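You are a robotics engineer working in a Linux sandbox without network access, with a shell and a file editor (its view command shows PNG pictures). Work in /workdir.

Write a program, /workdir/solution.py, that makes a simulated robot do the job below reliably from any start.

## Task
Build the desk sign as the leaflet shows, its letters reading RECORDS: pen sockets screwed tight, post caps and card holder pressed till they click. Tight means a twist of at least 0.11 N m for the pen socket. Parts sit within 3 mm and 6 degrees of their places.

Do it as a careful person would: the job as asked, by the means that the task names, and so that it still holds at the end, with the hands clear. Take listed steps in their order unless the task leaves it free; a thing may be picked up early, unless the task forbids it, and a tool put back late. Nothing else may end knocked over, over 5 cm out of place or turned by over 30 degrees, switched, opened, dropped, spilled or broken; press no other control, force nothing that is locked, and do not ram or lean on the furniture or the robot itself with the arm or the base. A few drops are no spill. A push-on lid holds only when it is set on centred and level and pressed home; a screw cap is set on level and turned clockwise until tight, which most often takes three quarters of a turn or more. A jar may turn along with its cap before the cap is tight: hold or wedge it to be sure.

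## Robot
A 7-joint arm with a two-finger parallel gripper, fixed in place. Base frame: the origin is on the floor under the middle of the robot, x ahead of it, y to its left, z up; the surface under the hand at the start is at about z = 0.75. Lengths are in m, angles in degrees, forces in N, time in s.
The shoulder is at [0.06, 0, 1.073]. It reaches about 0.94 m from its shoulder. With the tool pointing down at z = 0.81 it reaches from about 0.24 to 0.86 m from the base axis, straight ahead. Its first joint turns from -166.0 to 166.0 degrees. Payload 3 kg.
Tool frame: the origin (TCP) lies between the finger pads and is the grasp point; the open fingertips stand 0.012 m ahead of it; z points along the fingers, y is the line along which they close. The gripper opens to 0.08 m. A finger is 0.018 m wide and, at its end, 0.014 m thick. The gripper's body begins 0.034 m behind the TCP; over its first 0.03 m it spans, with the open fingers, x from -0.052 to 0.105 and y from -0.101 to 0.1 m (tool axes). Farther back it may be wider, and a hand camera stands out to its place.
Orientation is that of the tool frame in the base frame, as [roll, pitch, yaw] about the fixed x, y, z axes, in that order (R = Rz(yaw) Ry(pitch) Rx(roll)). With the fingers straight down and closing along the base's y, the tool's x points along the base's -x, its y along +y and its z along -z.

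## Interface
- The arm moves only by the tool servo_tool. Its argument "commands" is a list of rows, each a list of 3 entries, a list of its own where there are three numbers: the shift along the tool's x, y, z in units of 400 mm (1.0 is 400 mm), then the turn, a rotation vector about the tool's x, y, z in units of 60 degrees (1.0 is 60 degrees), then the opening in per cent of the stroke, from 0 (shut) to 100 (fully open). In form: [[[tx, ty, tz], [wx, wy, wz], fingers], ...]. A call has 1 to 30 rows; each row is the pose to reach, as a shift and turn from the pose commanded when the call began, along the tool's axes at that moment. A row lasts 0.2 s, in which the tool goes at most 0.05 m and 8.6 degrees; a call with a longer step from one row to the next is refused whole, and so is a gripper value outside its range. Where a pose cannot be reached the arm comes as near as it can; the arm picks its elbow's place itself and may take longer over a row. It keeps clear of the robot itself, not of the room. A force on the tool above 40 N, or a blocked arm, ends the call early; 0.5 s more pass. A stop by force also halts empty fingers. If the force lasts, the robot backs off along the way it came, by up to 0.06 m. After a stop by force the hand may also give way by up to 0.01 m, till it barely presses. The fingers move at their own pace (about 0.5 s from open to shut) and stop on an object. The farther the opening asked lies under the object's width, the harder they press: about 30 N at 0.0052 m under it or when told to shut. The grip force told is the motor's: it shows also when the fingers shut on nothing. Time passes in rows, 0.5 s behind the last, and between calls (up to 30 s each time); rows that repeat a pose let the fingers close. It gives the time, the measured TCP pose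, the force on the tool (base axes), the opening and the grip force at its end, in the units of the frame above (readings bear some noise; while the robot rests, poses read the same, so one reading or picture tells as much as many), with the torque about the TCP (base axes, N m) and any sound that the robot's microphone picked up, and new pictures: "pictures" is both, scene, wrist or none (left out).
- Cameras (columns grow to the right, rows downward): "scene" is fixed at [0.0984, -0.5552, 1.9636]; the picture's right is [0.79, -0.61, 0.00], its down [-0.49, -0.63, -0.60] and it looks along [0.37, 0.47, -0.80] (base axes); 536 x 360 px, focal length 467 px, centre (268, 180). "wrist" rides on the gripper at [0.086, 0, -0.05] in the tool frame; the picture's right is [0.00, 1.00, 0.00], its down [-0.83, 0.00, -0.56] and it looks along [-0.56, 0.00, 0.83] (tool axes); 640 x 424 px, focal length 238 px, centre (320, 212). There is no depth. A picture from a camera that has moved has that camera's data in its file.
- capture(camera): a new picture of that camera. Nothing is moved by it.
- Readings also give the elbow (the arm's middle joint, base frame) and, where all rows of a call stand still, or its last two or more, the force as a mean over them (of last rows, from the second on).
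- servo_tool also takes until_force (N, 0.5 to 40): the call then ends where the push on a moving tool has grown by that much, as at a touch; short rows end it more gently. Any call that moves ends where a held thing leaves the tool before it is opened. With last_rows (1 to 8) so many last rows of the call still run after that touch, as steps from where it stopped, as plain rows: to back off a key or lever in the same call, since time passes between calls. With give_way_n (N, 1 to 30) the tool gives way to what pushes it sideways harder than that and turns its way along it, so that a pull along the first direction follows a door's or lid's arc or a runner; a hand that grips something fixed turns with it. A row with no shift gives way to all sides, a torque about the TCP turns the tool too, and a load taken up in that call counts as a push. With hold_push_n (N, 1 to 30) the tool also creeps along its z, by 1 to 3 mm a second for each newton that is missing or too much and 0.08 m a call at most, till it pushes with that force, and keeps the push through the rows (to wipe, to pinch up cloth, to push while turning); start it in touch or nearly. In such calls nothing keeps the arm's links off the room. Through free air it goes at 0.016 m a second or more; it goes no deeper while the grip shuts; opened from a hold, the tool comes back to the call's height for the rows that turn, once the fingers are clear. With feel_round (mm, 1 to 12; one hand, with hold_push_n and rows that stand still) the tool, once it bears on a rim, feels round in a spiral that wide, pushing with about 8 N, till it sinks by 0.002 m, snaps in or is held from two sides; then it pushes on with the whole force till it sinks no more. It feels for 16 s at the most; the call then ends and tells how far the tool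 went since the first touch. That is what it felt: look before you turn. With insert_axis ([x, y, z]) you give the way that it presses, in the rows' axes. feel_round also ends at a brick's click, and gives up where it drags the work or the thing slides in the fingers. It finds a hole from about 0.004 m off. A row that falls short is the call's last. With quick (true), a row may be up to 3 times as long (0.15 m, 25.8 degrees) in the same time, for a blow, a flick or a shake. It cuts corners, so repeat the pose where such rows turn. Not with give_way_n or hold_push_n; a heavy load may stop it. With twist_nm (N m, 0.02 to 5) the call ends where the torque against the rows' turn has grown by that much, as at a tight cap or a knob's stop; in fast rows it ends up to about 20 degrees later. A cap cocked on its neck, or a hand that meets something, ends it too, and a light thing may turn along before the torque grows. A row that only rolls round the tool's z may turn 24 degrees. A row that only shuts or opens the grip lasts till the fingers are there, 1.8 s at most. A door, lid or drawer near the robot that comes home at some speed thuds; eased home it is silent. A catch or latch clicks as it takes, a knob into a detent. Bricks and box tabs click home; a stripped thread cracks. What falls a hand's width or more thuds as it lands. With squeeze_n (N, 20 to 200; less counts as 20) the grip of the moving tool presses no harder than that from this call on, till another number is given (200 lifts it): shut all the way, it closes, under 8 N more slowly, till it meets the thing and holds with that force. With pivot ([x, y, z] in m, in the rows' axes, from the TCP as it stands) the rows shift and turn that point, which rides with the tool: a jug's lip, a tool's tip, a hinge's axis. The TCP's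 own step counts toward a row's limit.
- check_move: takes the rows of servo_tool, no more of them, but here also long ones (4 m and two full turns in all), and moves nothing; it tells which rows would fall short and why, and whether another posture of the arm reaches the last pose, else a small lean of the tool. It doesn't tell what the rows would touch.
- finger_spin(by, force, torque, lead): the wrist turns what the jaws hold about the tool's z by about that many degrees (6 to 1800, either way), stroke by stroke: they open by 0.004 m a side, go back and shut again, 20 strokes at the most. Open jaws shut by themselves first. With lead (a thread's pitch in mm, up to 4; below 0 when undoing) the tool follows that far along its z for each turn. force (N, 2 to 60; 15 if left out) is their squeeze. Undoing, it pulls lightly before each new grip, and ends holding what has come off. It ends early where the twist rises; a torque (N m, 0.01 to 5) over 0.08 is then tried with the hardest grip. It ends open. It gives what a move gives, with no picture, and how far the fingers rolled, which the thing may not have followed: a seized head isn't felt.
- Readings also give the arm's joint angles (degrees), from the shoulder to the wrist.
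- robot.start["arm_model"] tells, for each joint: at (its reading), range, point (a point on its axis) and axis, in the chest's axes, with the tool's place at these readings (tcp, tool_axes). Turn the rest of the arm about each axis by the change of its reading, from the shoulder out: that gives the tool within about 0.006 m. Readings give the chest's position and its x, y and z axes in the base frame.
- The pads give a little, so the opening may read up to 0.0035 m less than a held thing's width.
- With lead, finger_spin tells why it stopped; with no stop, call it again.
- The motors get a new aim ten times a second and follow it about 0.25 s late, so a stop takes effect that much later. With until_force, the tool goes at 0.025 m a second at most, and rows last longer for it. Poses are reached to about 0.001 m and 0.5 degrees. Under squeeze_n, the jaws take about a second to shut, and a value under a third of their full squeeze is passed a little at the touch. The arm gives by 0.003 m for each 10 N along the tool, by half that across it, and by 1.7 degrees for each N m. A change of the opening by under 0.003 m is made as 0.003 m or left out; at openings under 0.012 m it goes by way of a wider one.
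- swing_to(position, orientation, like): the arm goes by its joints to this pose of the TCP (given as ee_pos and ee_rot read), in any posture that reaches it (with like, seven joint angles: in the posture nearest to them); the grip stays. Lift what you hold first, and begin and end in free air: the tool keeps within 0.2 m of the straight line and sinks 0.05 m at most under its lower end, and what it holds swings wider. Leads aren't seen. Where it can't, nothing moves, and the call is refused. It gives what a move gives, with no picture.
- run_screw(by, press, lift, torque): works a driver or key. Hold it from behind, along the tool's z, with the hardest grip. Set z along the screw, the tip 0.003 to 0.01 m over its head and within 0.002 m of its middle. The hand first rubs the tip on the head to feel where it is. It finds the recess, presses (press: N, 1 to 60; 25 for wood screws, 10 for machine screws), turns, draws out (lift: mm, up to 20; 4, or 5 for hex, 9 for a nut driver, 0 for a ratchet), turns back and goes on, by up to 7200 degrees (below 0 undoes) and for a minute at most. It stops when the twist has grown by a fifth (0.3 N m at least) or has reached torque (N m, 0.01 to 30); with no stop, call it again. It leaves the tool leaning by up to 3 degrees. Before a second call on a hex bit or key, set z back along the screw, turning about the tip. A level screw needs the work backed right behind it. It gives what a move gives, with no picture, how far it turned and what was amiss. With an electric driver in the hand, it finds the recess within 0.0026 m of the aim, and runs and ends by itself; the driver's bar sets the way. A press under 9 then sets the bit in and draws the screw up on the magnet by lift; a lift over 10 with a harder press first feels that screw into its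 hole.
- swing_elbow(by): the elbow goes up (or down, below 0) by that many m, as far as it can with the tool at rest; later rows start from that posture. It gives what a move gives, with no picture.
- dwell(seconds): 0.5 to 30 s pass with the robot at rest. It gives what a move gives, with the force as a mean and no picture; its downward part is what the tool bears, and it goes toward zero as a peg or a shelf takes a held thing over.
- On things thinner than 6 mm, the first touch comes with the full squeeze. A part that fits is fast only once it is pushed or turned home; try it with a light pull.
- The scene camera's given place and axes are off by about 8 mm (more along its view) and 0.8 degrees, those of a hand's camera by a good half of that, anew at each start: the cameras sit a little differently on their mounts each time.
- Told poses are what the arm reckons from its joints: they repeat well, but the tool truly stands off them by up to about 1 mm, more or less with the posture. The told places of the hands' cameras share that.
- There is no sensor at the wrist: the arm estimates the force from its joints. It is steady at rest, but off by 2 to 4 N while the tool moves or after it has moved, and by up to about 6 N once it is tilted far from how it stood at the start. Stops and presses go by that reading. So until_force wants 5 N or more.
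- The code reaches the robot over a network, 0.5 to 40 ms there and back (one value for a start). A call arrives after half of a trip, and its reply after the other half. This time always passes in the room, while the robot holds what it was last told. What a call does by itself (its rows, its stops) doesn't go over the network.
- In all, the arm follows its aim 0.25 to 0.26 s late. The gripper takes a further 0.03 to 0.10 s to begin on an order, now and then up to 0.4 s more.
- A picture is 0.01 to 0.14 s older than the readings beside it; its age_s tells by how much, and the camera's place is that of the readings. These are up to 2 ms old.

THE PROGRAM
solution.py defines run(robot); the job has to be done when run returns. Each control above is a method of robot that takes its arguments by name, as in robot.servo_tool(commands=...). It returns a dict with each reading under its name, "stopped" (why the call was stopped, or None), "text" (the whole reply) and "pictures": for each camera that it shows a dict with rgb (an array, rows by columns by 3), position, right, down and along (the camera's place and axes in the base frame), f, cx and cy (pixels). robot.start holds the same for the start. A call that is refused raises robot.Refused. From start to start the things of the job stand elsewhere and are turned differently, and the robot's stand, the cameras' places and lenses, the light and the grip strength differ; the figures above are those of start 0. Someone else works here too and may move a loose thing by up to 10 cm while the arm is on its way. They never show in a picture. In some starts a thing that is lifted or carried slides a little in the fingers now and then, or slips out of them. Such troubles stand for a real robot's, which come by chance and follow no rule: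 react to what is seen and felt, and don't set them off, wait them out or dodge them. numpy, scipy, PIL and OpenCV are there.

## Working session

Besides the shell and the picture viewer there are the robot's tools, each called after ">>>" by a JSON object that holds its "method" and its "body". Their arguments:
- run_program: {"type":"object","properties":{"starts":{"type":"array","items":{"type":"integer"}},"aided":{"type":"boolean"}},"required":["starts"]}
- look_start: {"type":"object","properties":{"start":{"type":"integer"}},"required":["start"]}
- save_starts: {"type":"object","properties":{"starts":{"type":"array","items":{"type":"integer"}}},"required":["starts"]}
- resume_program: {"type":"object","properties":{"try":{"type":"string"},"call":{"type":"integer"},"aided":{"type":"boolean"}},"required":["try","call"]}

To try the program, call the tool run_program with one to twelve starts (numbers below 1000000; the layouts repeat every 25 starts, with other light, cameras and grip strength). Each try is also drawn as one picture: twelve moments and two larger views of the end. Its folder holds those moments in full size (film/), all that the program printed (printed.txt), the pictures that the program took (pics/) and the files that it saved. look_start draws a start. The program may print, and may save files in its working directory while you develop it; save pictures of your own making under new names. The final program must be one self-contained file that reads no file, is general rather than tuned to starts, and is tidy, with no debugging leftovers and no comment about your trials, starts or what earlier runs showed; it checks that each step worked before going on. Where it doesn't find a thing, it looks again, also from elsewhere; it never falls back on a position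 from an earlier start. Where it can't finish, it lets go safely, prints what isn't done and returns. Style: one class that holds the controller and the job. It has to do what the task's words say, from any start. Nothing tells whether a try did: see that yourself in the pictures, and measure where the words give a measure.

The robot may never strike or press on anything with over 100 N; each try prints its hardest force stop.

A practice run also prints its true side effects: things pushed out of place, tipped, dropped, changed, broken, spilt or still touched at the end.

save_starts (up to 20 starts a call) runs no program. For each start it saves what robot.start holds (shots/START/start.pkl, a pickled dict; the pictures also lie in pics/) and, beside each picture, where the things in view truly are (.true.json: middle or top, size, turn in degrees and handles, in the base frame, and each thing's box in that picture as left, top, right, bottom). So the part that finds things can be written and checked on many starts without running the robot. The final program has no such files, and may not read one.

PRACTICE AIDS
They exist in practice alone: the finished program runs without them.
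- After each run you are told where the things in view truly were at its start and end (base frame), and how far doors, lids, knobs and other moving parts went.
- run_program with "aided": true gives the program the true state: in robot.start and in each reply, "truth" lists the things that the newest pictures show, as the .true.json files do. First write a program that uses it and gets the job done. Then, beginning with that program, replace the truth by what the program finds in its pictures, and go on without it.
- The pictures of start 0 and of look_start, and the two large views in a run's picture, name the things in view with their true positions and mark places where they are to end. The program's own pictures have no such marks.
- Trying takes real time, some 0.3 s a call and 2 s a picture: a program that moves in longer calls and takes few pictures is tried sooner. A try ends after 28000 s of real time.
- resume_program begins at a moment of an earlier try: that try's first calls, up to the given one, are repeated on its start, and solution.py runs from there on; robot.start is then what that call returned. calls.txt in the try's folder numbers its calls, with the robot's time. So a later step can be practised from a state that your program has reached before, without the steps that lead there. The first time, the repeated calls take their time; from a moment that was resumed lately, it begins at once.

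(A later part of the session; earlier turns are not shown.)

```bash
cd /workdir; ls runs | grep ^032; cat runs/032_start75/log.txt | cut -c1-220 | tail -120
```

```text
032_start112
032_start75
032_start77
032_start78
032_start79
032_start80
032_start81
032_start83
032_start84
032_start86
032_start88
032_start90
     #596 servo_ until_for=9 z 60.5 F [2.5, -3.2, -0.2] gap 25.9  
   refit #597 card pack 0.92 (260.4 -20.2 18.0 | 0.0 -0.0 -0.2) [-0.0 -0.2 0.0 | 0.0 -0.0 -0.1] [0.5 0. ]
  OVER #599
     #602 servo_ until_for=9 z 106.5 F [-0.2, -1.8, 0.6] gap 11.9  
   hold #604 0.84 [0.2 0.0 0.6 | -0.1 0.3 -0.1]
   follow #604 plinth 0.67 [0.4 -0.1 -0.0 | -0.0 -0.0 0.0]
   refit #604 card holder 0.80 (-49.1 -6.0 16.0 | 0.0 -0.0 -0.4) [-0.6 0.0 -0.0 | 0.0 0.0 -0.5] 
   seat [-0.6 0.0 -0.0 | 0.0 0.0 0.0]
     #607 servo_ until_for=7 z 70.5 F [0.2, -2.2, 0.3] gap 11.9 row 21: touch 
   inserted #607 [-0.3 -0.1 -0.5 | 0.1 0.3 0.3]
   follow #610 plinth 0.60 [-0.1 -0.4 -0.0 | 0.0 -0.0 -0.1]
   refit #610 card pack 0.84 (-49.2 -6.0 28.0 | 0.0 -0.0 0.3) [-0.6 0.3 -0.0 | 0.0 0.0 0.3] [0.5 0. ]
   misfit 0.23
STEP #610 11 letter R
  TAKE #610 letter R (-265.1 -172.1 8.0 | -0.0 0.0 -0.2) tool (-265.1 -172.1 45.0 | 180.0 -0.0 -90.2) open 32 cost 0.5 home cpu 95
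   refit #613 letter 0.60 (-265.5 -173.5 8.0 | -0.0 0.0 0.1) [-0.3 -1.4 0.0 | 0.0 -0.0 0.3] [8.3 1.5]
     #615 servo_ until_for=9 z 45.0 F [1.9, -1.9, 0.5] gap 39.9  
   refit #616 letter 0.55 (-265.4 -174.2 8.0 | -0.0 0.0 -2.3) [0.1 -0.7 0.0 | -0.0 -0.0 -2.4] [10.5  2. ]
  OVER #619
     #622 servo_ until_for=9 z 75.9 F [0.7, -1.5, -0.3] gap 25.9  
   hold #625 0.93 [0.0 0.1 0.0 | 0.1 -2.3 -0.1]
   follow #625 plinth 0.53 [-0.1 -0.2 -0.0 | 0.0 -0.0 -0.0]
   seat [0.3 0.1 0.0 | -0.0 0.0 0.0]
     #628 servo_ until_for=7 z 51.6 F [-1.2, -2.4, -0.6] gap 25.9 row 12: touch 
   inserted #628 [-0.1 0.3 0.1 | -0.2 0.0 -0.0]
   follow #631 plinth 0.61 [-0.2 0.4 -0.0 | 0.0 0.0 0.2]
   refit #631 letter 0.93 (-117.5 -60.7 14.0 | 0.0 -0.0 0.4) [0.2 -0.2 0.0 | 0.0 -0.0 0.2] [16.5  2.7]
   misfit 0.10
STEP #631 12 letter E
  TAKE #631 letter E (1.8 -179.7 0.0 | 0.0 -0.0 -165.2) tool (1.8 -179.7 37.0 | -180.0 -0.0 -165.2) open 22 cost 3.7 home cpu 96
   refit #634 letter 0.92 (0.6 -179.8 0.0 | 0.0 0.0 -165.2) [-1.2 -0.1 -0.0 | 0.0 -0.0 -0.1] [9.7 0. ]
     #636 servo_ until_for=9 z 37.5 F [0.6, -2.9, 0.7] gap 30.1  
   refit #637 letter 0.91 (0.6 -179.9 0.0 | -0.0 0.0 -165.3) [0.1 -0.1 0.0 | 0.0 0.0 -0.1] [11.4  0. ]
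  OVER #639
     #643 servo_ until_for=9 z 76.2 F [1.6, -3.3, 0.8] gap 16.1  
   hold #644 0.89 [0.3 0.1 1.0 | -0.1 -1.4 -0.1]
   follow #644 plinth 0.61 [0.1 0.0 -0.0 | 0.0 -0.0 0.1]
   seat [0.2 0.3 0.0 | -0.0 0.0 -0.0]
     #647 servo_ until_for=7 z 51.7 F [0.0, -0.8, 0.6] gap 16.1 row 14: touch 
   inserted #647 [-0.0 0.0 -0.6 | -0.1 -0.0 0.1]
   follow #650 plinth 0.58 [0.3 0.0 -0.0 | 0.0 -0.0 -0.1]
   refit #650 letter 1.00 (-76.1 -59.7 14.0 | 0.0 -0.0 -0.5) [1.3 0.5 0.0 | -0.0 0.0 -0.6] [13.9  0. ]
   misfit 0.46
STEP #650 13 letter C
  TAKE #650 letter C (-236.0 -237.4 8.0 | -0.0 0.0 -0.8) tool (-236.0 -237.4 49.0 | 180.0 0.0 -0.8) open 22 cost 1.4 home cpu 96
   refit #653 letter 0.86 (-234.9 -238.2 8.0 | -0.0 0.0 -0.8) [1.1 -0.8 0.0 | -0.0 -0.0 0.0] [7.7 3. ]
     #655 servo_ until_for=9 z 49.1 F [0.5, -3.5, 0.4] gap 30.1  
   refit #656 letter 0.80 (-234.3 -238.3 8.0 | -0.0 0.0 -0.9) [0.6 -0.1 0.0 | -0.0 0.0 -0.1] [8.6 3.9]
  OVER #658
     #659 servo_  z 150.0 F [0.3, -2.5, 0.8] gap 0.0 row 4: the held thing left the tool 
  FORGET #659 letter (-212.2 -219.3 108.9 | 0.1 0.1 -0.6)
PRINT the letter slipped out
STEP #661 13 letter C
   follow #669 plinth 0.00 [0.0 0.0 0.0 | 0.0 0.0 0.0]
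   follow #669 tray 0.67 [-0.2 -0.9 -0.0 | -0.0 0.0 0.2]
   follow #669 tray 0.00 [0.0 0.0 0.0 | 0.0 0.0 0.0]
  FOUND #669 letter 0.77 (-271.4 -218.5 22.0 | 90.0 -0.0 144.1)
  SEEK #669 letter 1 -> 0
  TAKE #669 letter C (-245.7 -182.8 22.0 | -90.0 -0.0 144.1) tool (-258.5 -200.6 30.0 | 180.0 0.0 -125.9) open 32 cost 13.4 aside cpu 117
   refit #673 letter 0.86 (-246.7 -183.5 22.0 | -90.0 -0.0 144.5) [-1.0 -0.8 0.0 | -0.0 0.0 0.3] [8.2 1. ]
     #675 servo_ until_for=9 z 30.3 F [-0.3, -0.7, 0.0] gap 35.7  
   refit #676 letter 0.74 (-247.1 -184.0 22.0 | -90.0 -0.0 144.5) [-0.4 -0.5 0.0 | -0.0 0.0 -0.0] [10.6  2. ]
PRINT the letter cannot be put down so
PRINT the letter cannot be put down so
STEP #679 13 letter C
  OVER #679
PRINT the letter cannot be seated as it is held
PRINT the letter cannot be put down so
STEP #680 13 letter C
  OVER #680
PRINT the letter cannot be seated as it is held
PRINT the letter cannot be put down so
STEP #681 13 letter C
  OVER #681
PRINT the letter cannot be seated as it is held
PRINT the letter cannot be put down so
STEP #682 13 letter C
  OVER #682
PRINT the letter cannot be seated as it is held
PRINT the letter cannot be put down so
STEP #683 13 letter C
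  OVER #683
PRINT the letter cannot be seated as it is held
PRINT the letter cannot be put down so
STEP #684 13 letter C
  OVER #684
PRINT the letter cannot be seated as it is held
PRINT the letter cannot be put down so
STEP #685 13 letter C
  OVER #685
PRINT the letter cannot be seated as it is held
PRINT the letter cannot be put down so
STEP #686 13 letter C
  OVER #686
PRINT the letter cannot be seated as it is held
PRINT the letter cannot be put down so
STEP #687 13 letter C
  OVER #687
PRINT the letter cannot be seated as it is held
PRINT the letter cannot be put down so
STEP #688 13 letter C
  OVER #688
PRINT the letter cannot be seated as it is held
PRINT the letter cannot be put down so
STEP #689 13 letter C
  OVER #689
PRINT the letter cannot be seated as it is held
PRINT the letter cannot be put down so
STEP #690 13 letter C
  OVER #690
PRINT the letter cannot be seated as it is held
PRINT the letter cannot be put down so
STEP #691 13 letter C
  OVER #691
PRINT the letter cannot be seated as it is held
PRINT the letter cannot be put down so
     #695 servo_ until_for=7 z 33.0 F [0.3, -2.8, 0.6] gap 25.2  
     #696 servo_ until_for=7 z 16.2 F [0.9, -2.3, -0.5] gap 25.2 row 7: touch 
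PRINT not done: letter C, letter O, letter R, letter D, letter S, red pen, blue pen
calls 699 cpu 122
```

```bash
cd /workdir; cat src/j_job.py
```

```text
    # ------------------------------------------------------------ planning

    def cheapest(self, thing, tools, openings, costs, may_clear):
        """The best of some poses for taking a thing: its number, its cost and the things in its way."""
        near = [other for other in self.things if may_clear and other is not thing and other not in self.seated.values()
                and norm(middle(other) - middle(thing)) < 0.3]
        world, bother = self.world(thing, *near), np.array([np.inf] + [other.bother for other in near])[:, None]
        for T in self.failed:
            costs = costs + 2 * ((norm((tools - T)[:, :3, 3]) < 15 * MM) & (np.einsum('nij,ij->n', tools[:, :3, :3], T[:3, :3]) > 2.9))
        best, order = Record(cost=np.inf, number=0), np.argsort(costs)
        for some in np.split(order, range(1000, len(order), 1000)):
            if costs[some[0]] >= best.cost:
                break
            strains = self.strains(tools[some], openings[some], world, [boxes_of(other) for other in near])
            total = costs[some] + np.minimum(strains, bother).sum(0)
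            k = total.argmin()
            if total[k] < best.cost:
                best = Record(cost=total[k], number=some[k], T=inverse(thing.T) @ tools[some[k]], opening=openings[some[k]],
                              in_the_way=list(itertools.compress(near, strains[1:, k] > bother[1:, 0])))
        return best

    def plan(self, thing, seat, freely):
        """The grip to take a thing by, with its next rest unless it can go straight to the seat.

        Freely, the grip may also be askew, or need other parts to be cleared away first.
        """
        kind, options = thing.kind, grips(thing.kind)
        seating = 6 * slant_cost(options.T, seat.most_tilt if seat else 95)
        if seat:
            some, openings = np.isfinite(seating), np.broadcast_to(options.width + PLAY, seating.shape)
            seating[some] += self.strain(self.plinth.T @ seat.T @ options.T[some], openings[some], self.world(thing))
        to_go, then, stops = ways_home(kind, seating.min(0), bool(seat))
        thing.T = squared_up(thing)
        tools = thing.T @ options.T
        stop = max(stops, key=lambda stop: stop.side.T[2, :3] @ thing.T[2, :3])
        same = [side for side in steady_sides(kind) if ((side.T @ kind.twins)[:, 2, :3] @ stop.side.T[2, :3]).max() > 0.9]
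        again = REGRIP * thing.laid * bool(seat)       # what it costs more to lay it down as it lies now
        costs = slant_cost(tools, 65, 0.4) + to_go + [again * bool(rest and rest.side in same) for rest in then]
        best = self.cheapest(thing, tools.reshape(-1, 4, 4), np.tile(options.width + PLAY, len(tools)), costs.ravel(), freely)
        best.then, best.rough = then[best.number % len(then)], False
        if freely and best.cost > stop.cost + ASKEW + 1 and self.sunk(thing) < 5 * MM:
            tools, openings, askew = rough_grips(thing)
            rough = self.cheapest(thing, tools, openings, askew + stop.cost + ASKEW + again, True)
            if rough.cost < best.cost:
                best, rough.then, rough.rough = rough, stop, True
        best.least = costs.min()
        return best

    def slides(self, thing):
        """The ways to slide a part over what it rests on."""
        boxes, world, centre = boxes_of(thing), self.world(thing), middle(thing)
        if self.sunk(thing) > 3 * MM or np.ptp(corners(boxes)[:, 2]) > 60 * MM:
            return
        opening = max(np.sort(thing.kind.size)[1] - 26 * MM, 0) * (thing.kind is not PLATE)

        def room(by):
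            return clearance(moved_boxes(pose(by + 3 * MM * UP)[None], boxes), world, 0)[0]

        def strain(tools, by):
            return self.strain(shifted(tools, by + 3 * MM * UP), opening, world, 7 * MM, 2 * MM)

        for poses, risk, ways, rakes in sliding_holds(thing):
            lever = (poses[:, :3, 3] + FINGERTIP * poses[:, :3, 2] - centre) @ (thing.T[:3, 2] * [1, 1, 0])
            first = risk + strain(poses, 0) + (tilt_of(poses) / 45) ** 2 + (lever / 0.015) ** 2
            for way in ways:
                tools, costs = poses, first
                for by in np.arange(0.02, 0.11, 0.02)[:, None] * way:
                    tools, costs = tools[np.isfinite(costs)], costs[np.isfinite(costs)]
                    if (not len(tools) or room(by) < room(0) - 1.5 * MM
                            or np.ptp(self.level(centre + np.outer([0, 1], by + 0.015 * way))) > 2 * MM):
                        break
                    costs = costs + 0.4 + strain(tools, by) / 3
                    yield Record(cost=SLIDE + costs.min(), things=[thing], by=by, tool=tools[costs.argmin()],
                                 opening=opening, rakes=rakes, in_the_way=[])

    def tray_slide(self, tray, by):
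        """The way to draw a tray with the open fingers on its bare top, or to push it back by its front."""
        things, pushed = [tray] + self.load(tray), by @ self.site[:3, 1] > 0
        tools = bearing_on(place(tray.T, grid(80, 20, [TRAY_TOP])), [0])
        if pushed:
            tools = np.array([tray.T @ hand((x, -0.138, FINGERTIP + 4 * MM), yaw, tilt)
                              for x in (0, -0.03, 0.03) for yaw in (90, -90) for tilt in (0, -15, 15)])
        costs = SLIDE + norm(by) / 0.1 + norm((tools - tray.T)[:, :2, 3]) / 0.1
        for shift, world in ((0 * by, self.world()), (by, self.world(*things))):
            costs += self.strain(shifted(tools, shift + 8 * MM * UP), WIDE, world, 7 * MM, 4 * MM)
        swept = moved_boxes(np.array([pose(share * by) for share in (0.5, 1)]), boxes_of(tray)[:1])
        in_the_way = [other for other in self.things + [self.plinth]
                      if other not in things and clearance(swept, boxes_of(other), 5 * MM).min() < 5 * MM]
        return Record(cost=costs.min() + sum(other.bother for other in in_the_way), things=things,
                      by=by, tool=tools[costs.argmin()], opening=WIDE, rakes=pushed, in_the_way=in_the_way)

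    def next_move(self, thing, seat, freely, trays=(), far_sighted=False):
        """The best way to get at a thing: a grip, or a slide of it or of one of the trays to make room.

        Far-sighted, a slide of the thing may also just make room for another.
        """
        best = self.plan(thing, seat, freely)
        least = best.least
        if best.cost < least + SLIDE + 0.5:
            return best
        moves = list(self.slides(thing))
        moves += [self.tray_slide(tray, -by * self.site[:3, 1]) for tray in trays for by in (0.12, 0.17)
                  if tray not in self.drawn and norm(middle(tray) - middle(thing)) < 0.3]
        for move in sorted(moves, key=lambda move: move.cost):
            if move.cost + least < best.cost:
                poses = [other.T for other in move.things]
                shift_all(move.things, move.by)
                last = move.things[0] is thing and not far_sighted
                move.cost += (self.plan(thing, seat, False) if last else self.next_move(thing, seat, True)).cost
                for other, T in zip(move.things, poses):
                    other.T = T
                best = min(best, move, key=lambda move: move.cost)
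        return best

    # ------------------------------------------------------------ taking and putting down

    def set_fingers(self, opening, **options):
        self.opening = min(opening, WIDE)
        self.send([self.tool] * 2, **options)

    def aim(self, thing, grip):
        """The hand's pose for a grip, its fingers level where they nearly are."""
        T = thing.T @ grip.T
        return spun(T, T[:3, 3], unit(np.cross(T[:3, 1], UP)), np.degrees(T[2, 1])) if abs(T[2, 1]) < 0.05 else T

    def take(self, thing, grip, label=None):
        kind, world = thing.kind, self.world(thing)
        tool = self.aim(thing, grip)
        spare = clearance(moved_boxes(tool[None], finger_boxes(grip.opening)), world[1:], 6 * MM)[0]
        self.opening = min(grip.opening + 2 * max(spare - 2 * MM, 0), WIDE)
        away = way_out(tool)
        above = corners(boxes_of(thing))[:, 2].max() - tool[2, 3] + 28 * MM
        self.travel(shifted(tool, above * away))
        self.make_sure_of(thing, self.snap())
        if label and turn_right_way(thing, label)[1]:
            raise Trouble(f'the {kind.name} is the other way round')
        tool = self.aim(thing, grip)
        if np.isinf(tightness(tool[None], grip.opening, world, least=-1.5 * MM)[0]) or postures(self.arm, [tool])[1] < 1:
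            raise Trouble(f'the {kind.name} has moved')
        self.settle(shifted(tool, (above - 10 * MM) * away), 1 * MM, 1)
        if all(self.creep(tool, force, 4 * MM) and norm((tool - self.tool)[:3, 3]) > 3 * MM for force in (9, 6)):
            self.rise(above)
            self.forget(thing)
            raise Trouble(f'the fingers met something at the {kind.name}')
        self.refit(thing, self.snap(), 4)
        self.settle(self.aim(thing, grip), 1.2 * MM, 1)
        self.set_fingers(0, squeeze_n=kind.squeeze)
        thing.width = min(face.width for face in kind.faces) if grip.rough else grip.opening - PLAY
        if not thing.width - 4.5 * MM < self.gap < grip.opening - PLAY + 2 * MM:
            self.forget(thing)
            raise Trouble(f'the fingers did not close on the {kind.name}')
        thing.in_hand = thing.gripped = self.between_fingers(inverse(self.tool) @ thing.T, kind)
        self.held, thing.felt = thing, False
        self.lift()

    def lift(self):
        """Lifts the held thing out of what it stands in; a pen is righted first, or it would jam."""
        thing, low = self.held, self.tool
        if leans_in_hole(thing.kind, thing.T):
            self.settle(shifted(leaning(thing.kind, thing.T), 2 * MM * UP) @ inverse(thing.in_hand), 1 * MM, 1)
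        self.rise(self.sunk(thing) + 12 * MM, 8 * MM)
        if self.reply['ft_force'][2] < -7:
            self.creep(shifted(self.tool, (low - self.tool)[2, 3] * UP), 15, 3 * MM)
            self.let_go()
            raise Trouble(f'the {thing.kind.name} is stuck')
        self.sidestep()

    def sidestep(self):
        """Takes the hand and what it holds out from under anything that overhangs them."""
        steps = grid(9, 9)
        columns = np.array([shifted(self.tool, step + lift * UP) for step in steps for lift in np.arange(0, 0.1, 0.01)])
        gaps = clearance(moved_boxes(columns, self.movers()), self.world(), 6 * MM).reshape(len(steps), -1)
        here = gaps[len(steps) // 2]
        if here.min() < min(here[0] - 0.5 * MM, 4 * MM):
            self.settle(shifted(self.tool, steps[(gaps.min(1) - 0.01 * norm(steps)).argmax()]), 1 * MM, 1)

    def between_fingers(self, seen, kind):
        """A part's pose in the hand once the pads have squared and centred it."""
        faces = [face for face in kind.faces if abs(face.width - 1.5 * MM - self.gap) < 3.5 * MM]
        if not faces:
            return seen
        frames = seen @ np.vstack([kind.twins @ face.frame for face in faces])
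        frame = frames[np.abs(frames[:, 1, 1]).argmax()]
        T = nudged(seen, np.r_[0, 0, 0, np.cross(frame[:3, 1], [0, np.sign(frame[1, 1]), 0])], place(seen, kind.centre))
        return shifted(T, [0, -place(T, kind.centre)[1], 0])

    def sunk(self, thing):
        """How far a thing has to rise to be out of what it stands in."""
        boxes, world = boxes_of(thing), self.world(thing, *[top for top in self.fixtures if top.kind is LEAFLET])
        lifts = np.arange(0, 0.07, 0.002)
        gaps = clearance(moved_boxes(np.array([pose(lift * UP) for lift in lifts]), boxes), world, MM)
        return lifts[np.argmax(gaps > 0)]

    def check_hold(self, view):
        """Fits the held thing's pose in the hand to a picture; it may have turned or slid, but hardly upward."""
        thing, axes = self.held, self.tool[:3, :3]
        kind, blockers, gripped = thing.kind, self.blockers(thing), self.tool @ thing.gripped

        def risen(T):
            return max(((T - gripped) @ inverse(thing.gripped))[2, 3] - 2 * MM, 0) / 0.03
        T, match = sighted(kind, thing.T, view, blockers, (3, 0.3, 0.5) if thing.felt else (1, 0.3, 1.5), (0.5, 1.5, 0.5), axes)
        found = [(match - risen(T), match, T)]
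        across = unit(np.cross(middle(thing) - view.T[:3, 3], axes[:, 1]))
        shifts = np.vstack([np.outer(np.arange(-8, 8.1, 0.6), way) for way in (across, UP)]) * MM
        starts = [(thing.T, 30), (gripped, 3)] + [(shifted(thing.T, -sag * MM * UP), 9) for sag in (12, 24, 36)]
        for start, swing in starts if found[0][0] < 0.8 else ():
            turns = [spun(start, self.tool[:3, 3], axes[:, 1], angle) for angle in range(-swing, swing + 1, 3)]
            start = best_start(kind, turns, [view], blockers, shifts, 120, kind.wobble > 1)[0]
            other, match = sighted(kind, start, view, blockers, (3, 0.3, 4), (0.5, 10, 0.5), axes)
            moved = norm(turn_between(T, other)) / 200 + norm((other - T)[:3] @ [*kind.centre, 1]) / 0.2
            found.append((match - risen(other) - moved - 0.06 - 0.1 * thing.felt, match, other))
        _, thing.score, thing.T = max(found, key=lambda fitted: fitted[0])
        thing.in_hand, thing.felt = inverse(self.tool) @ thing.T, False
        read(thing, view, blockers)

    def square_up(self):
        """Stands the held plate on the free desk, which levels it, and grips it anew as high as at first."""
        thing, world = self.held, self.world()
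        thing.in_hand = thing.gripped
        stands = np.array([pose(spot) @ turn('z', heading(thing.T[:3, 0])) for spot in self.free_spots(400)[:40]])
        tools = stands @ inverse(thing.in_hand)
        cost = self.strain(tools, WIDE / 2, world) + np.arange(len(tools)) / 10
        cost[clearance(moved_boxes(stands, thing.kind.boxes), world[1:], 20 * MM) < 20 * MM] = np.inf
        if np.isinf(cost.min()):
            raise Trouble(f'there is no room to stand the {thing.kind.name}')
        tool = tools[cost.argmin()]
        self.rise(0.04)
        self.travel(shifted(tool, 0.09 * UP))
        self.creep(shifted(tool, 30 * MM * UP), 15, 4 * MM)
        self.creep(shifted(tool, -6 * MM * UP), 15, 1.5 * MM)
        self.ease_off()
        self.set_fingers(self.gap + 8 * MM)
        self.creep(tool, 9, 3 * MM)
        self.set_fingers(0)
        self.feel_slide(self.site[2, 3])
        self.rise(0.02)
        self.check_hold(self.snap())
        thing.gripped = thing.in_hand

    def feel_slide(self, height):
        """Takes it that the held thing has slid in the fingers, as it bears with its pose at this height."""
        thing = self.held
        thing.T = self.tool @ thing.in_hand
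        thing.T = shifted(thing.T, (height - thing.T[2, 3]) * UP)
        thing.in_hand, thing.felt = inverse(self.tool) @ thing.T, True

    def carry(self, goal, room):
        """Takes the held thing to a pose with some room under it, the last of the way down by feel."""
        tool = goal @ inverse(self.held.in_hand)
< truncated lines 251-341 >
...     if hosts:
            for host in hosts:
                self.refit(host, view, 4)
            off = [(host.T - self.plinth.T @ place_of.T)[:3, 3] for host, place_of in zip(hosts, seat.hosts)]
            return shifted(T, np.clip(np.mean(off, 0), -MM, MM) * [1, 1, 0])
        near = norm(PLINTH.edges[:, :3] - seat.T[:3, 3]) < 0.06
        rims = make_shape([PLINTH.edges[near]], [PLINTH.boxes])
        blockers = boxes_of(*self.things)
        blockers[:, 3, :3] += 1.5 * MM
        return fit(rims, self.plinth.T, [view], blockers, (1, 1, 0.01, 0.01, 0.01, 0.01), (3, 2, 2))[0] @ seat.T

    def bring_over(self, seat):
        """Holds the thing just over its seat; gives the thing's pose when it is in."""
        thing, checked, squared = self.held, False, False
        tools = self.plinth.T @ seat.T @ thing.kind.twins @ inverse(thing.in_hand)
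        cost = self.strain(tools, self.gap + PLAY, self.world(), 4 * MM, -1 * MM)
        cost += np.array([norm(turn_between(self.tool, T)) for T in tools]) / 240
        cost += norm(((tools @ CAMERA) - self.plinth.T)[:, :2, 3]) / 0.1
        cost[1:] += 4 * (thing.kind in (PLATE, PACK))       # these keep their fronts to the front
        if not np.isfinite(cost.min()):
            raise Trouble(f'the {thing.kind.name} cannot be seated as it is held')
        twin = thing.kind.twins[cost.argmin()]
        goal = self.plinth.T @ seat.T @ twin
        over = (seat.depth + 14 * MM) * UP
        for _ in range(5):
            self.carry(shifted(goal, over), 14 * MM)
            view = self.snap()
            self.check_hold(view)
            if thing.kind is PLATE and not squared and (thing.score < 0.5 or not same_pose(thing.in_hand, thing.gripped, 2, 1.3)):
                self.square_up()
                squared = True
                continue
            if self.follow_up(self.plinth, [view], False) < 0.3 and not checked:
                self.check_plinth()
                goal, checked = self.plinth.T @ seat.T @ twin, True
                continue
            goal = self.seat_seen(seat, view) @ twin
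            if same_pose(shifted(goal, over), thing.T, 3, 3):
                return goal
        raise Trouble(f'the {thing.kind.name} does not come over its seat')

    def insert(self, seat, proud=0.0):
        """Sets the held thing into its seat, but for so many mm; gives the hand's pose when it is home."""
        thing, bottom = self.held, np.inf
        for feel in (2.5, 4, 5):
            goal = self.bring_over(seat)
            tool, sank = goal @ inverse(thing.in_hand), False
            self.settle(shifted(tool, (seat.depth + 4 * MM) * UP), 0.4 * MM, 2)
            self.creep(shifted(tool, -6 * MM * UP))
            if (self.tool - tool)[2, 3] > (proud + 1.5) * MM:
                sank = self.send([self.tool] * 3, hold_push_n=10, feel_round=feel, insert_axis=(-self.tool[2, :3]).tolist())
                self.creep(shifted(self.tool, ((tool - self.tool)[2, 3] - 2 * MM) * UP))
            short = (self.tool - tool)[2, 3]
            if -4.5 * MM < short < (proud + 2) * MM:
                return tool
            if sank and abs(self.tool[2, 3] - bottom) < 1 * MM and seat.how == 'insert' and thing.kind is not PLATE:
                self.feel_slide(goal[2, 3])
                return self.tool
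            bottom = self.tool[2, 3] if sank else np.inf
            if short > seat.depth + 1.5 * MM and thing.kind is not PLATE:
                self.feel_slide(goal[2, 3] + seat.depth)
            self.rise(max(goal[2, 3] + seat.depth - thing.T[2, 3], 0) + 14 * MM, 8 * MM)
            if thing.kind is PLATE:
                self.square_up()
        raise Trouble(f'the {thing.kind.name} does not go in')

    def press(self, seat):
        """Sets the held thing on its seat and presses it till it clicks."""
        thing, self.clicked = self.held, False
        self.insert(seat, 3)
        self.send([self.tool] * 12, hold_push_n=30)
        if not self.clicked:
            self.let_go()
            top = shifted(self.tool, place(self.plinth.T @ seat.T, thing.kind.size * UP) + FINGERTIP * UP - self.tool[:3, 3])
            self.set_fingers(0)
            self.travel(hand(top[:3, 3] + 10 * MM * UP, yaw_and_lean(top)[0]), 1 * MM)
            self.creep(shifted(self.tool, -14 * MM * UP))
            self.send([self.tool] * 12, hold_push_n=30)
            if not self.clicked:
                self.creep(shifted(self.tool, -4 * MM * UP), 12, 0.5 * MM)
            self.rise(0.04)
        if not self.clicked:
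            raise Trouble(f'the {thing.kind.name} did not click')
        self.fastened.add(seat)

    def screw(self, seat):
        """Sets the held thing on its stud and turns it till it is tight."""
        thing, tool = self.held, self.insert(seat, 4.5)
        self.settle(shifted(tool, (self.tool - tool)[2, 3] * UP), 0.7 * MM, 1)
        self.send([self.tool] * 5, hold_push_n=3)
        self.held, thing.T, rolled = None, self.plinth.T @ seat.T, 0
        for _ in range(3):
            self.note(self.robot.finger_spin(by=1080, force=15, torque=0.16, lead=1.25))
            rolled += self.reply.get('fingers rolled', 0)
            if self.reply['stopped']:
                break
        self.opening = self.gap
        self.rise(0.05, 10 * MM)
        self.check_plinth()
        if rolled < 1000 or rolled > 3000:
            self.forget(thing)
            raise Trouble(f'the {thing.kind.name} did not take the thread')
        self.fastened.add(seat)

    def misfit(self, thing, seat):
        """How far a part is from its seat, as a share of what the leaflet allows."""
        goal = self.plinth.T @ seat.T
        angle = min(norm(turn_between(thing.T, T)) for T in goal @ thing.kind.twins)
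        if thing.kind.round:
            angle = np.degrees(np.arccos(min(thing.T[2, 2], 1)))
        return max(norm(middle(thing) - place(goal, thing.kind.centre)) / (3 * MM), angle / 6)

    def is_home(self, thing, seat):
        """Whether a part stands well enough in its seat; the more often a pen was set, the more it may lean."""
        return seat.how == 'insert' and self.misfit(thing, seat) < 0.7 + 0.06 * self.tried[seat] * (thing.kind.wobble > 1)

    def see_lean(self, pen, seat):
        """Finds from two sides how a pen leans against the rim of its socket."""
        kind, goal, blockers = pen.kind, self.plinth.T @ seat.T, self.blockers(pen)
        views = [self.snap(), self.look_near(goal, (0, 0, 80), (0, -100, 190))]
        T = best_start(kind, leanings(kind, goal), views, blockers, grid(1.5, 1.5), 120)[0]
        T = fit(kind, T, views, blockers, (1, 1, 0.3, 3, 3, 1))[0]
        pen.T = shifted(T, (goal - T)[:3] @ [*kind.pivot, 1] + 0.8 * MM * unit(T[:3, 2] * [1, 1, 0]))

    def sits(self, thing, seat, view):
        """Whether a picture shows the part in its seat."""
        self.follow_up(self.plinth, [view], False)
        thing.T = self.plinth.T @ seat.T
        seen = self.refit(thing, view, 6) and self.misfit(thing, seat) < 2
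        if not (seen and thing.kind.wobble > 1):
            thing.T = self.plinth.T @ seat.T
        return seen

    def seat_held(self, seat):
        """Brings the held thing home, lets it go and sees that it sits."""
        thing = self.held
        self.tried[seat] += 1
        getattr(self, seat.how)(seat)
        self.seated[seat] = thing
        if self.held:
            self.let_go()
        if seat in self.fastened:
            thing.T = self.plinth.T @ seat.T
        elif not (self.sits(thing, seat, self.snap())
                  or any(self.sits(thing, seat, view) for view in self.look_round(middle(thing), 80, 240, 3))):
            self.forget(thing)
            raise Trouble(f'the {thing.kind.name} does not seem to sit')
        elif thing.kind.wobble > 1:
            self.see_lean(thing, seat)
            if not self.is_home(thing, seat):
                del self.seated[seat]

    def handle(self, thing, seat):
        """Brings a thing one step nearer to its seat or, with no seat, out of the way."""
        kind, move = thing.kind, self.next_move(thing, seat, bool(seat), self.trays * bool(seat))
        for slack in (0, 1.5 * MM, 3 * MM) if seat else ():
            if not np.isfinite(move.cost):
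                self.slack = slack
                move = self.next_move(thing, seat, True, self.trays, True)
        if not np.isfinite(move.cost):
            thing.bother = np.inf
            if seat:
                self.forget(thing)
            raise Trouble(f'there is no room to take the {kind.name}')
        if move.in_the_way:
            self.handle(move.in_the_way[0], None)
        elif hasattr(move, 'by'):
            self.slide(move)
        else:
            self.failed.append(thing.T @ move.T)
            self.take(thing, move, seat.label if seat and len(kind.ways) > 1 and (kind.tells or kind.prints) else None)
            self.failed.pop()
            if move.then:
                self.put_aside(move.then, 400 if seat else 120)
            else:
                self.seat_held(seat)

    def work_on(self, seat):
        self.slack = 0.0
        if self.held and self.held.kind is seat.kind:
            self.seat_held(seat)
            return
        thing = self.choose(seat)
        if self.is_home(thing, seat):
            self.seated[seat] = thing
        else:
            self.handle(thing, seat)

    def loose(self, kind):
        return [thing for thing in self.things if thing.kind is kind and thing not in self.seated.values()]

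    def choose(self, seat):
        """A loose part for the seat, known well enough to be taken."""
        kind = seat.kind
        if kind is LETTER or not self.loose(kind) or self.last in self.lost[-1:]:
            self.seek(kind)
        loose = self.loose(kind)
        if not loose:
            raise Trouble(f'no {kind.name} is to be seen')
        if kind is LETTER:
            self.last = self.choose_letter(loose, seat)
            return self.last
        if self.last not in loose:
            self.last = min(loose, key=lambda thing: self.plan(thing, seat, False).cost if len(loose) > 1 else 0)
            if kind.hides_itself:
                self.look_again(self.last)
        thing = self.last
        if len(kind.ways) > 1 and (kind.tells or kind.prints):
            self.inspect(thing, lambda: turn_right_way(thing)[0] > 0.3)
            turn_right_way(thing)
        return thing

    def choose_letter(self, loose, seat):
        """The block that reads as the seat's letter, with all the open seats in mind."""
        seats = [seat] + [other for other in SEATS if other.kind is LETTER and other not in (seat, *self.seated)]
        for _ in range(len(loose)):
            worth = np.array([[thing.evidence[:, LETTER.labels.index(other.label)].max() for other in seats] for thing in loose])
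            worth[:, 0] = np.where(worth[:, 0] > 1, 1.05, 1) * worth[:, 0]
            rows, columns = linear_sum_assignment(-worth)
            thing = loose[rows[columns.argmin()]]
            if self.last in loose and LETTER.labels[self.last.evidence.max(0).argmax()] == seat.label:
                thing = self.last

            def sure():
                best = thing.evidence.max(0)
                return (turn_right_way(thing, seat.label)[0] > 0.6
                        and best[LETTER.labels.index(seat.label)] > max(np.sort(best)[-2] + 0.6, 1.0))
            self.inspect(thing, sure)
            if sure():
                return thing
            if thing.evidence.max() < 1:
                if any(alike(thing, other) for other in self.lost):
                    self.handle(thing, None)
                else:
                    self.forget(thing)
                break
        raise Trouble(f'no letter reads {seat.label}')

    def recover(self):
        """Gets the hand clear after some trouble, and empty if what it holds can be put down."""
        thing = self.held
        if not thing:
            self.set_fingers(self.gap + 6 * MM)
            self.rise(np.clip(DESK + 0.13 - self.tool[2, 3], 0, 0.04))
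            return
        self.rise(self.sunk(thing) + 10 * MM, 8 * MM)
        if thing.kind is PLATE:     # it could not be taken up again if it fell flat
            return
        stops = ways_home(thing.kind, np.zeros(len(grips(thing.kind).cost)), False)[2]
        self.put_aside(min(stops, key=lambda rest: lay_down(thing, rest.side)[0]))

    def attempt(self, step, *details):
        """Does a step, and recovers if it goes wrong."""
        for action in (lambda: step(*details), self.recover):
            try:
                return action()
            except (Trouble, self.robot.Refused) as trouble:
                print(trouble)

    def look_over(self):
        """Looks the sign over from the front; what isn't seen in its seat is no longer taken for home."""
        views = self.tour([((0.6 * x, 0), (x, -130)) for x in (120, 0, -120)], 250)
        self.follow_up(self.plinth, views)
        self.review(views)

    def open_seats(self):
        return [seat for seat in SEATS if seat not in self.seated]

    def build(self):
        """Works through the leaflet till each part is seen to be home, or a seat has had its tries."""
        tries = dict.fromkeys(SEATS, 15)
        for _ in range(3):
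            while self.open_seats():
                seat = self.open_seats()[0]
                if tries[seat] <= 0:
                    return
                self.attempt(self.work_on, seat)
                tries[seat] -= 1 if self.loose(seat.kind) else 3
            self.attempt(self.look_over)
            if not self.open_seats():
                return

    def push_back(self, tray):
        """Slides a tray back to where it stood."""
        by = self.drawn[tray] - middle(tray)
        if norm(by) > 15 * MM:
            move = self.tray_slide(tray, by * min(0.175 / norm(by), 1))
            if not np.isfinite(move.cost) or move.in_the_way:
                raise Trouble('a tray cannot be pushed back')
            self.slide(move)

    def leave(self):
        """Sets down what the hand still holds, and takes the hand clear of the desk."""
        if self.held:
            self.travel(shifted(self.tool, self.free_spots(400)[0] + 0.15 * UP - self.tool[:3, 3]))
            self.creep(shifted(self.tool, -0.16 * UP), stride=4 * MM)
            self.let_go()
        self.travel(self.site @ hand((0, -0.2, 0.25), 90))

    def run(self):
        try:
            self.find_plinth()
            self.survey()
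        except (Trouble, self.robot.Refused) as trouble:
            print(trouble)
        else:
            self.build()
            for tray in 2 * list(self.drawn) * (not self.held):
                self.attempt(self.push_back, tray)
            self.attempt(self.leave)
        undone = [f'{seat.kind.name} {seat.label}'.strip() for seat in self.open_seats()]
        print('not done: ' + ', '.join(undone) if undone else 'the sign is built')


def run(robot):
    SignBuilder(robot).run()
```

```bash
cd /workdir; sed -n 248,345p src/j_job.py
```

```text
    def carry(self, goal, room):
        """Takes the held thing to a pose with some room under it, the last of the way down by feel."""
        tool = goal @ inverse(self.held.in_hand)
        if not same_pose(tool, self.tool, 10, 8):
            self.travel(shifted(tool, SAG * UP), 6 * MM)
        if self.creep(tool, 9, 4 * MM):
            self.feel_slide(goal[2, 3] - room)
            self.rise(room, 8 * MM)
        else:
            self.settle(tool, 1 * MM)

    def let_go(self):
        self.ease_off()
        thing, self.held = self.held, None
        thing.T = self.tool @ thing.in_hand
        self.set_fingers(self.gap + PLAY + 1.5 * MM)
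        self.rise(max(corners(boxes_of(thing))[:, 2].max() - self.tool[2, 3], 0) + 30 * MM, 10 * MM)

    def slide(self, move):
        """Draws a part or a tray along with the fingertips."""
        thing, tool, self.opening = move.things[0], move.tool, move.opening
        is_tray, before = thing in self.trays, middle(thing)
        self.travel(shifted(tool, 25 * MM * UP), 1 * MM)
        if not is_tray:
            self.make_sure_of(thing, self.snap())
            tool = shifted(tool, middle(thing) - before)
        self.settle(shifted(tool, 15 * MM * UP), 1 * MM, 1)
        if move.rakes:
            self.creep(tool, 9, 3 * MM)
            end = shifted(self.tool, move.by + 4 * MM * unit(move.by))
            for _ in range(12 if is_tray else 1):       # a tray may catch on the desk, and come free again
                left = norm((end - self.tool)[:3, 3])
                if not self.creep(end, 12, (1.5 if is_tray else 3) * MM) or norm((end - self.tool)[:3, 3]) > left - 1 * MM:
                    break
            shift_all(move.things, move.by)
        elif self.creep(shifted(tool, -6 * MM * UP), 5, 1 * MM):
            push = dict(hold_push_n=22 if is_tray else 7, insert_axis=(-self.tool[2, :3]).tolist())
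            self.send([self.tool] * 6, **push)
            self.send(waypoints(self.tool, shifted(self.tool, move.by), stride=6 * MM), **push)
            shift_all(move.things, move.by)
        self.rise(0.05)
        if is_tray:
            self.drawn.setdefault(thing, before)
            self.follow_up(thing, [self.look_near(thing.T, (0, 0, 0), (0, -40, 260))])
        else:
            self.make_sure_of(thing, self.snap(), 20)

    def free_spots(self, reach):
        """Points of the bare desk in front, up to reach (mm) aside: first those with room that are handy."""
        spots = place(self.site, np.array([(x, y, 0) for x in range(-reach, reach + 1, 40) for y in (-180, -220, -260)]) * MM)
        room = np.minimum(point_gaps(spots, self.world()[1:]).min(1), 0.09)
        cramped = np.maximum(0.56 - norm(spots[:, :2]), 0)
        return spots[np.argsort(cramped - room + 0.02 * norm(spots - self.tool[:3, 3]) + (room < 0.05))]

    def resting_place(self, rest, reach):
        """Where on the free desk to let the held thing go, turned for the next grip, and how it then rests."""
        thing, world, opening = self.held, self.world(), self.gap + PLAY
        _, side, flat = lay_down(thing, rest.side)
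        best = (np.inf, None)
        for rank, spot in enumerate(self.free_spots(reach)[:24:2]):
            stands = pose(spot) @ spins(15)
            tools = stands @ side @ inverse(thing.in_hand)
            cost = self.strain(tools, opening, world, 4 * MM, -2 * MM) / 2 + rank / 4
            cost += np.array([norm(turn_between(self.tool, T)) for T in tools]) / 180
            cost += np.minimum(self.strain(stands @ rest.side.T @ rest.grip, opening, world), 20)
            best = min(best, (cost.min(), stands[cost.argmin()]), key=lambda pair: pair[0])
            if best[0] < rank / 4 + 1:
                break
        if best[1] is None:
            raise Trouble(f'the {thing.kind.name} cannot be put down so')
        return best[1] @ side, best[1] @ flat

    def put_aside(self, rest, reach=400):
        """Puts the held thing down on the free desk."""
        thing = self.held
        for _ in range(3):
            goal, flat = self.resting_place(rest, reach)
            self.carry(shifted(goal, 14 * MM * UP), 14 * MM)
            self.check_hold(self.snap())
            if norm(turn_between(thing.T, goal)) < 6:
                break
        self.creep(shifted(goal, 6 * MM * UP) @ inverse(thing.in_hand), 9, 4 * MM)
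        self.creep(shifted(goal, -12 * MM * UP) @ inverse(thing.in_hand), 6, 0.7 * MM)
        flat = shifted(flat, (middle(thing) - place(flat, thing.kind.centre)) * [1, 1, 0])
        self.let_go()
        thing.T, thing.laid = flat, thing.laid + 1
        self.make_sure_of(thing, self.snap())

    # ------------------------------------------------------------ seating

    def seat_seen(self, seat, view):
        """The seat's pose as a picture from close by shows it."""
        T, hosts = self.plinth.T @ seat.T, [self.seated[host] for host in seat.hosts]
        if hosts:
            for host in hosts:
                self.refit(host, view, 4)
            off = [(host.T - self.plinth.T @ place_of.T)[:3, 3] for host, place_of in zip(hosts, seat.hosts)]
            return shifted(T, np.clip(np.mean(off, 0), -MM, MM) * [1, 1, 0])
```

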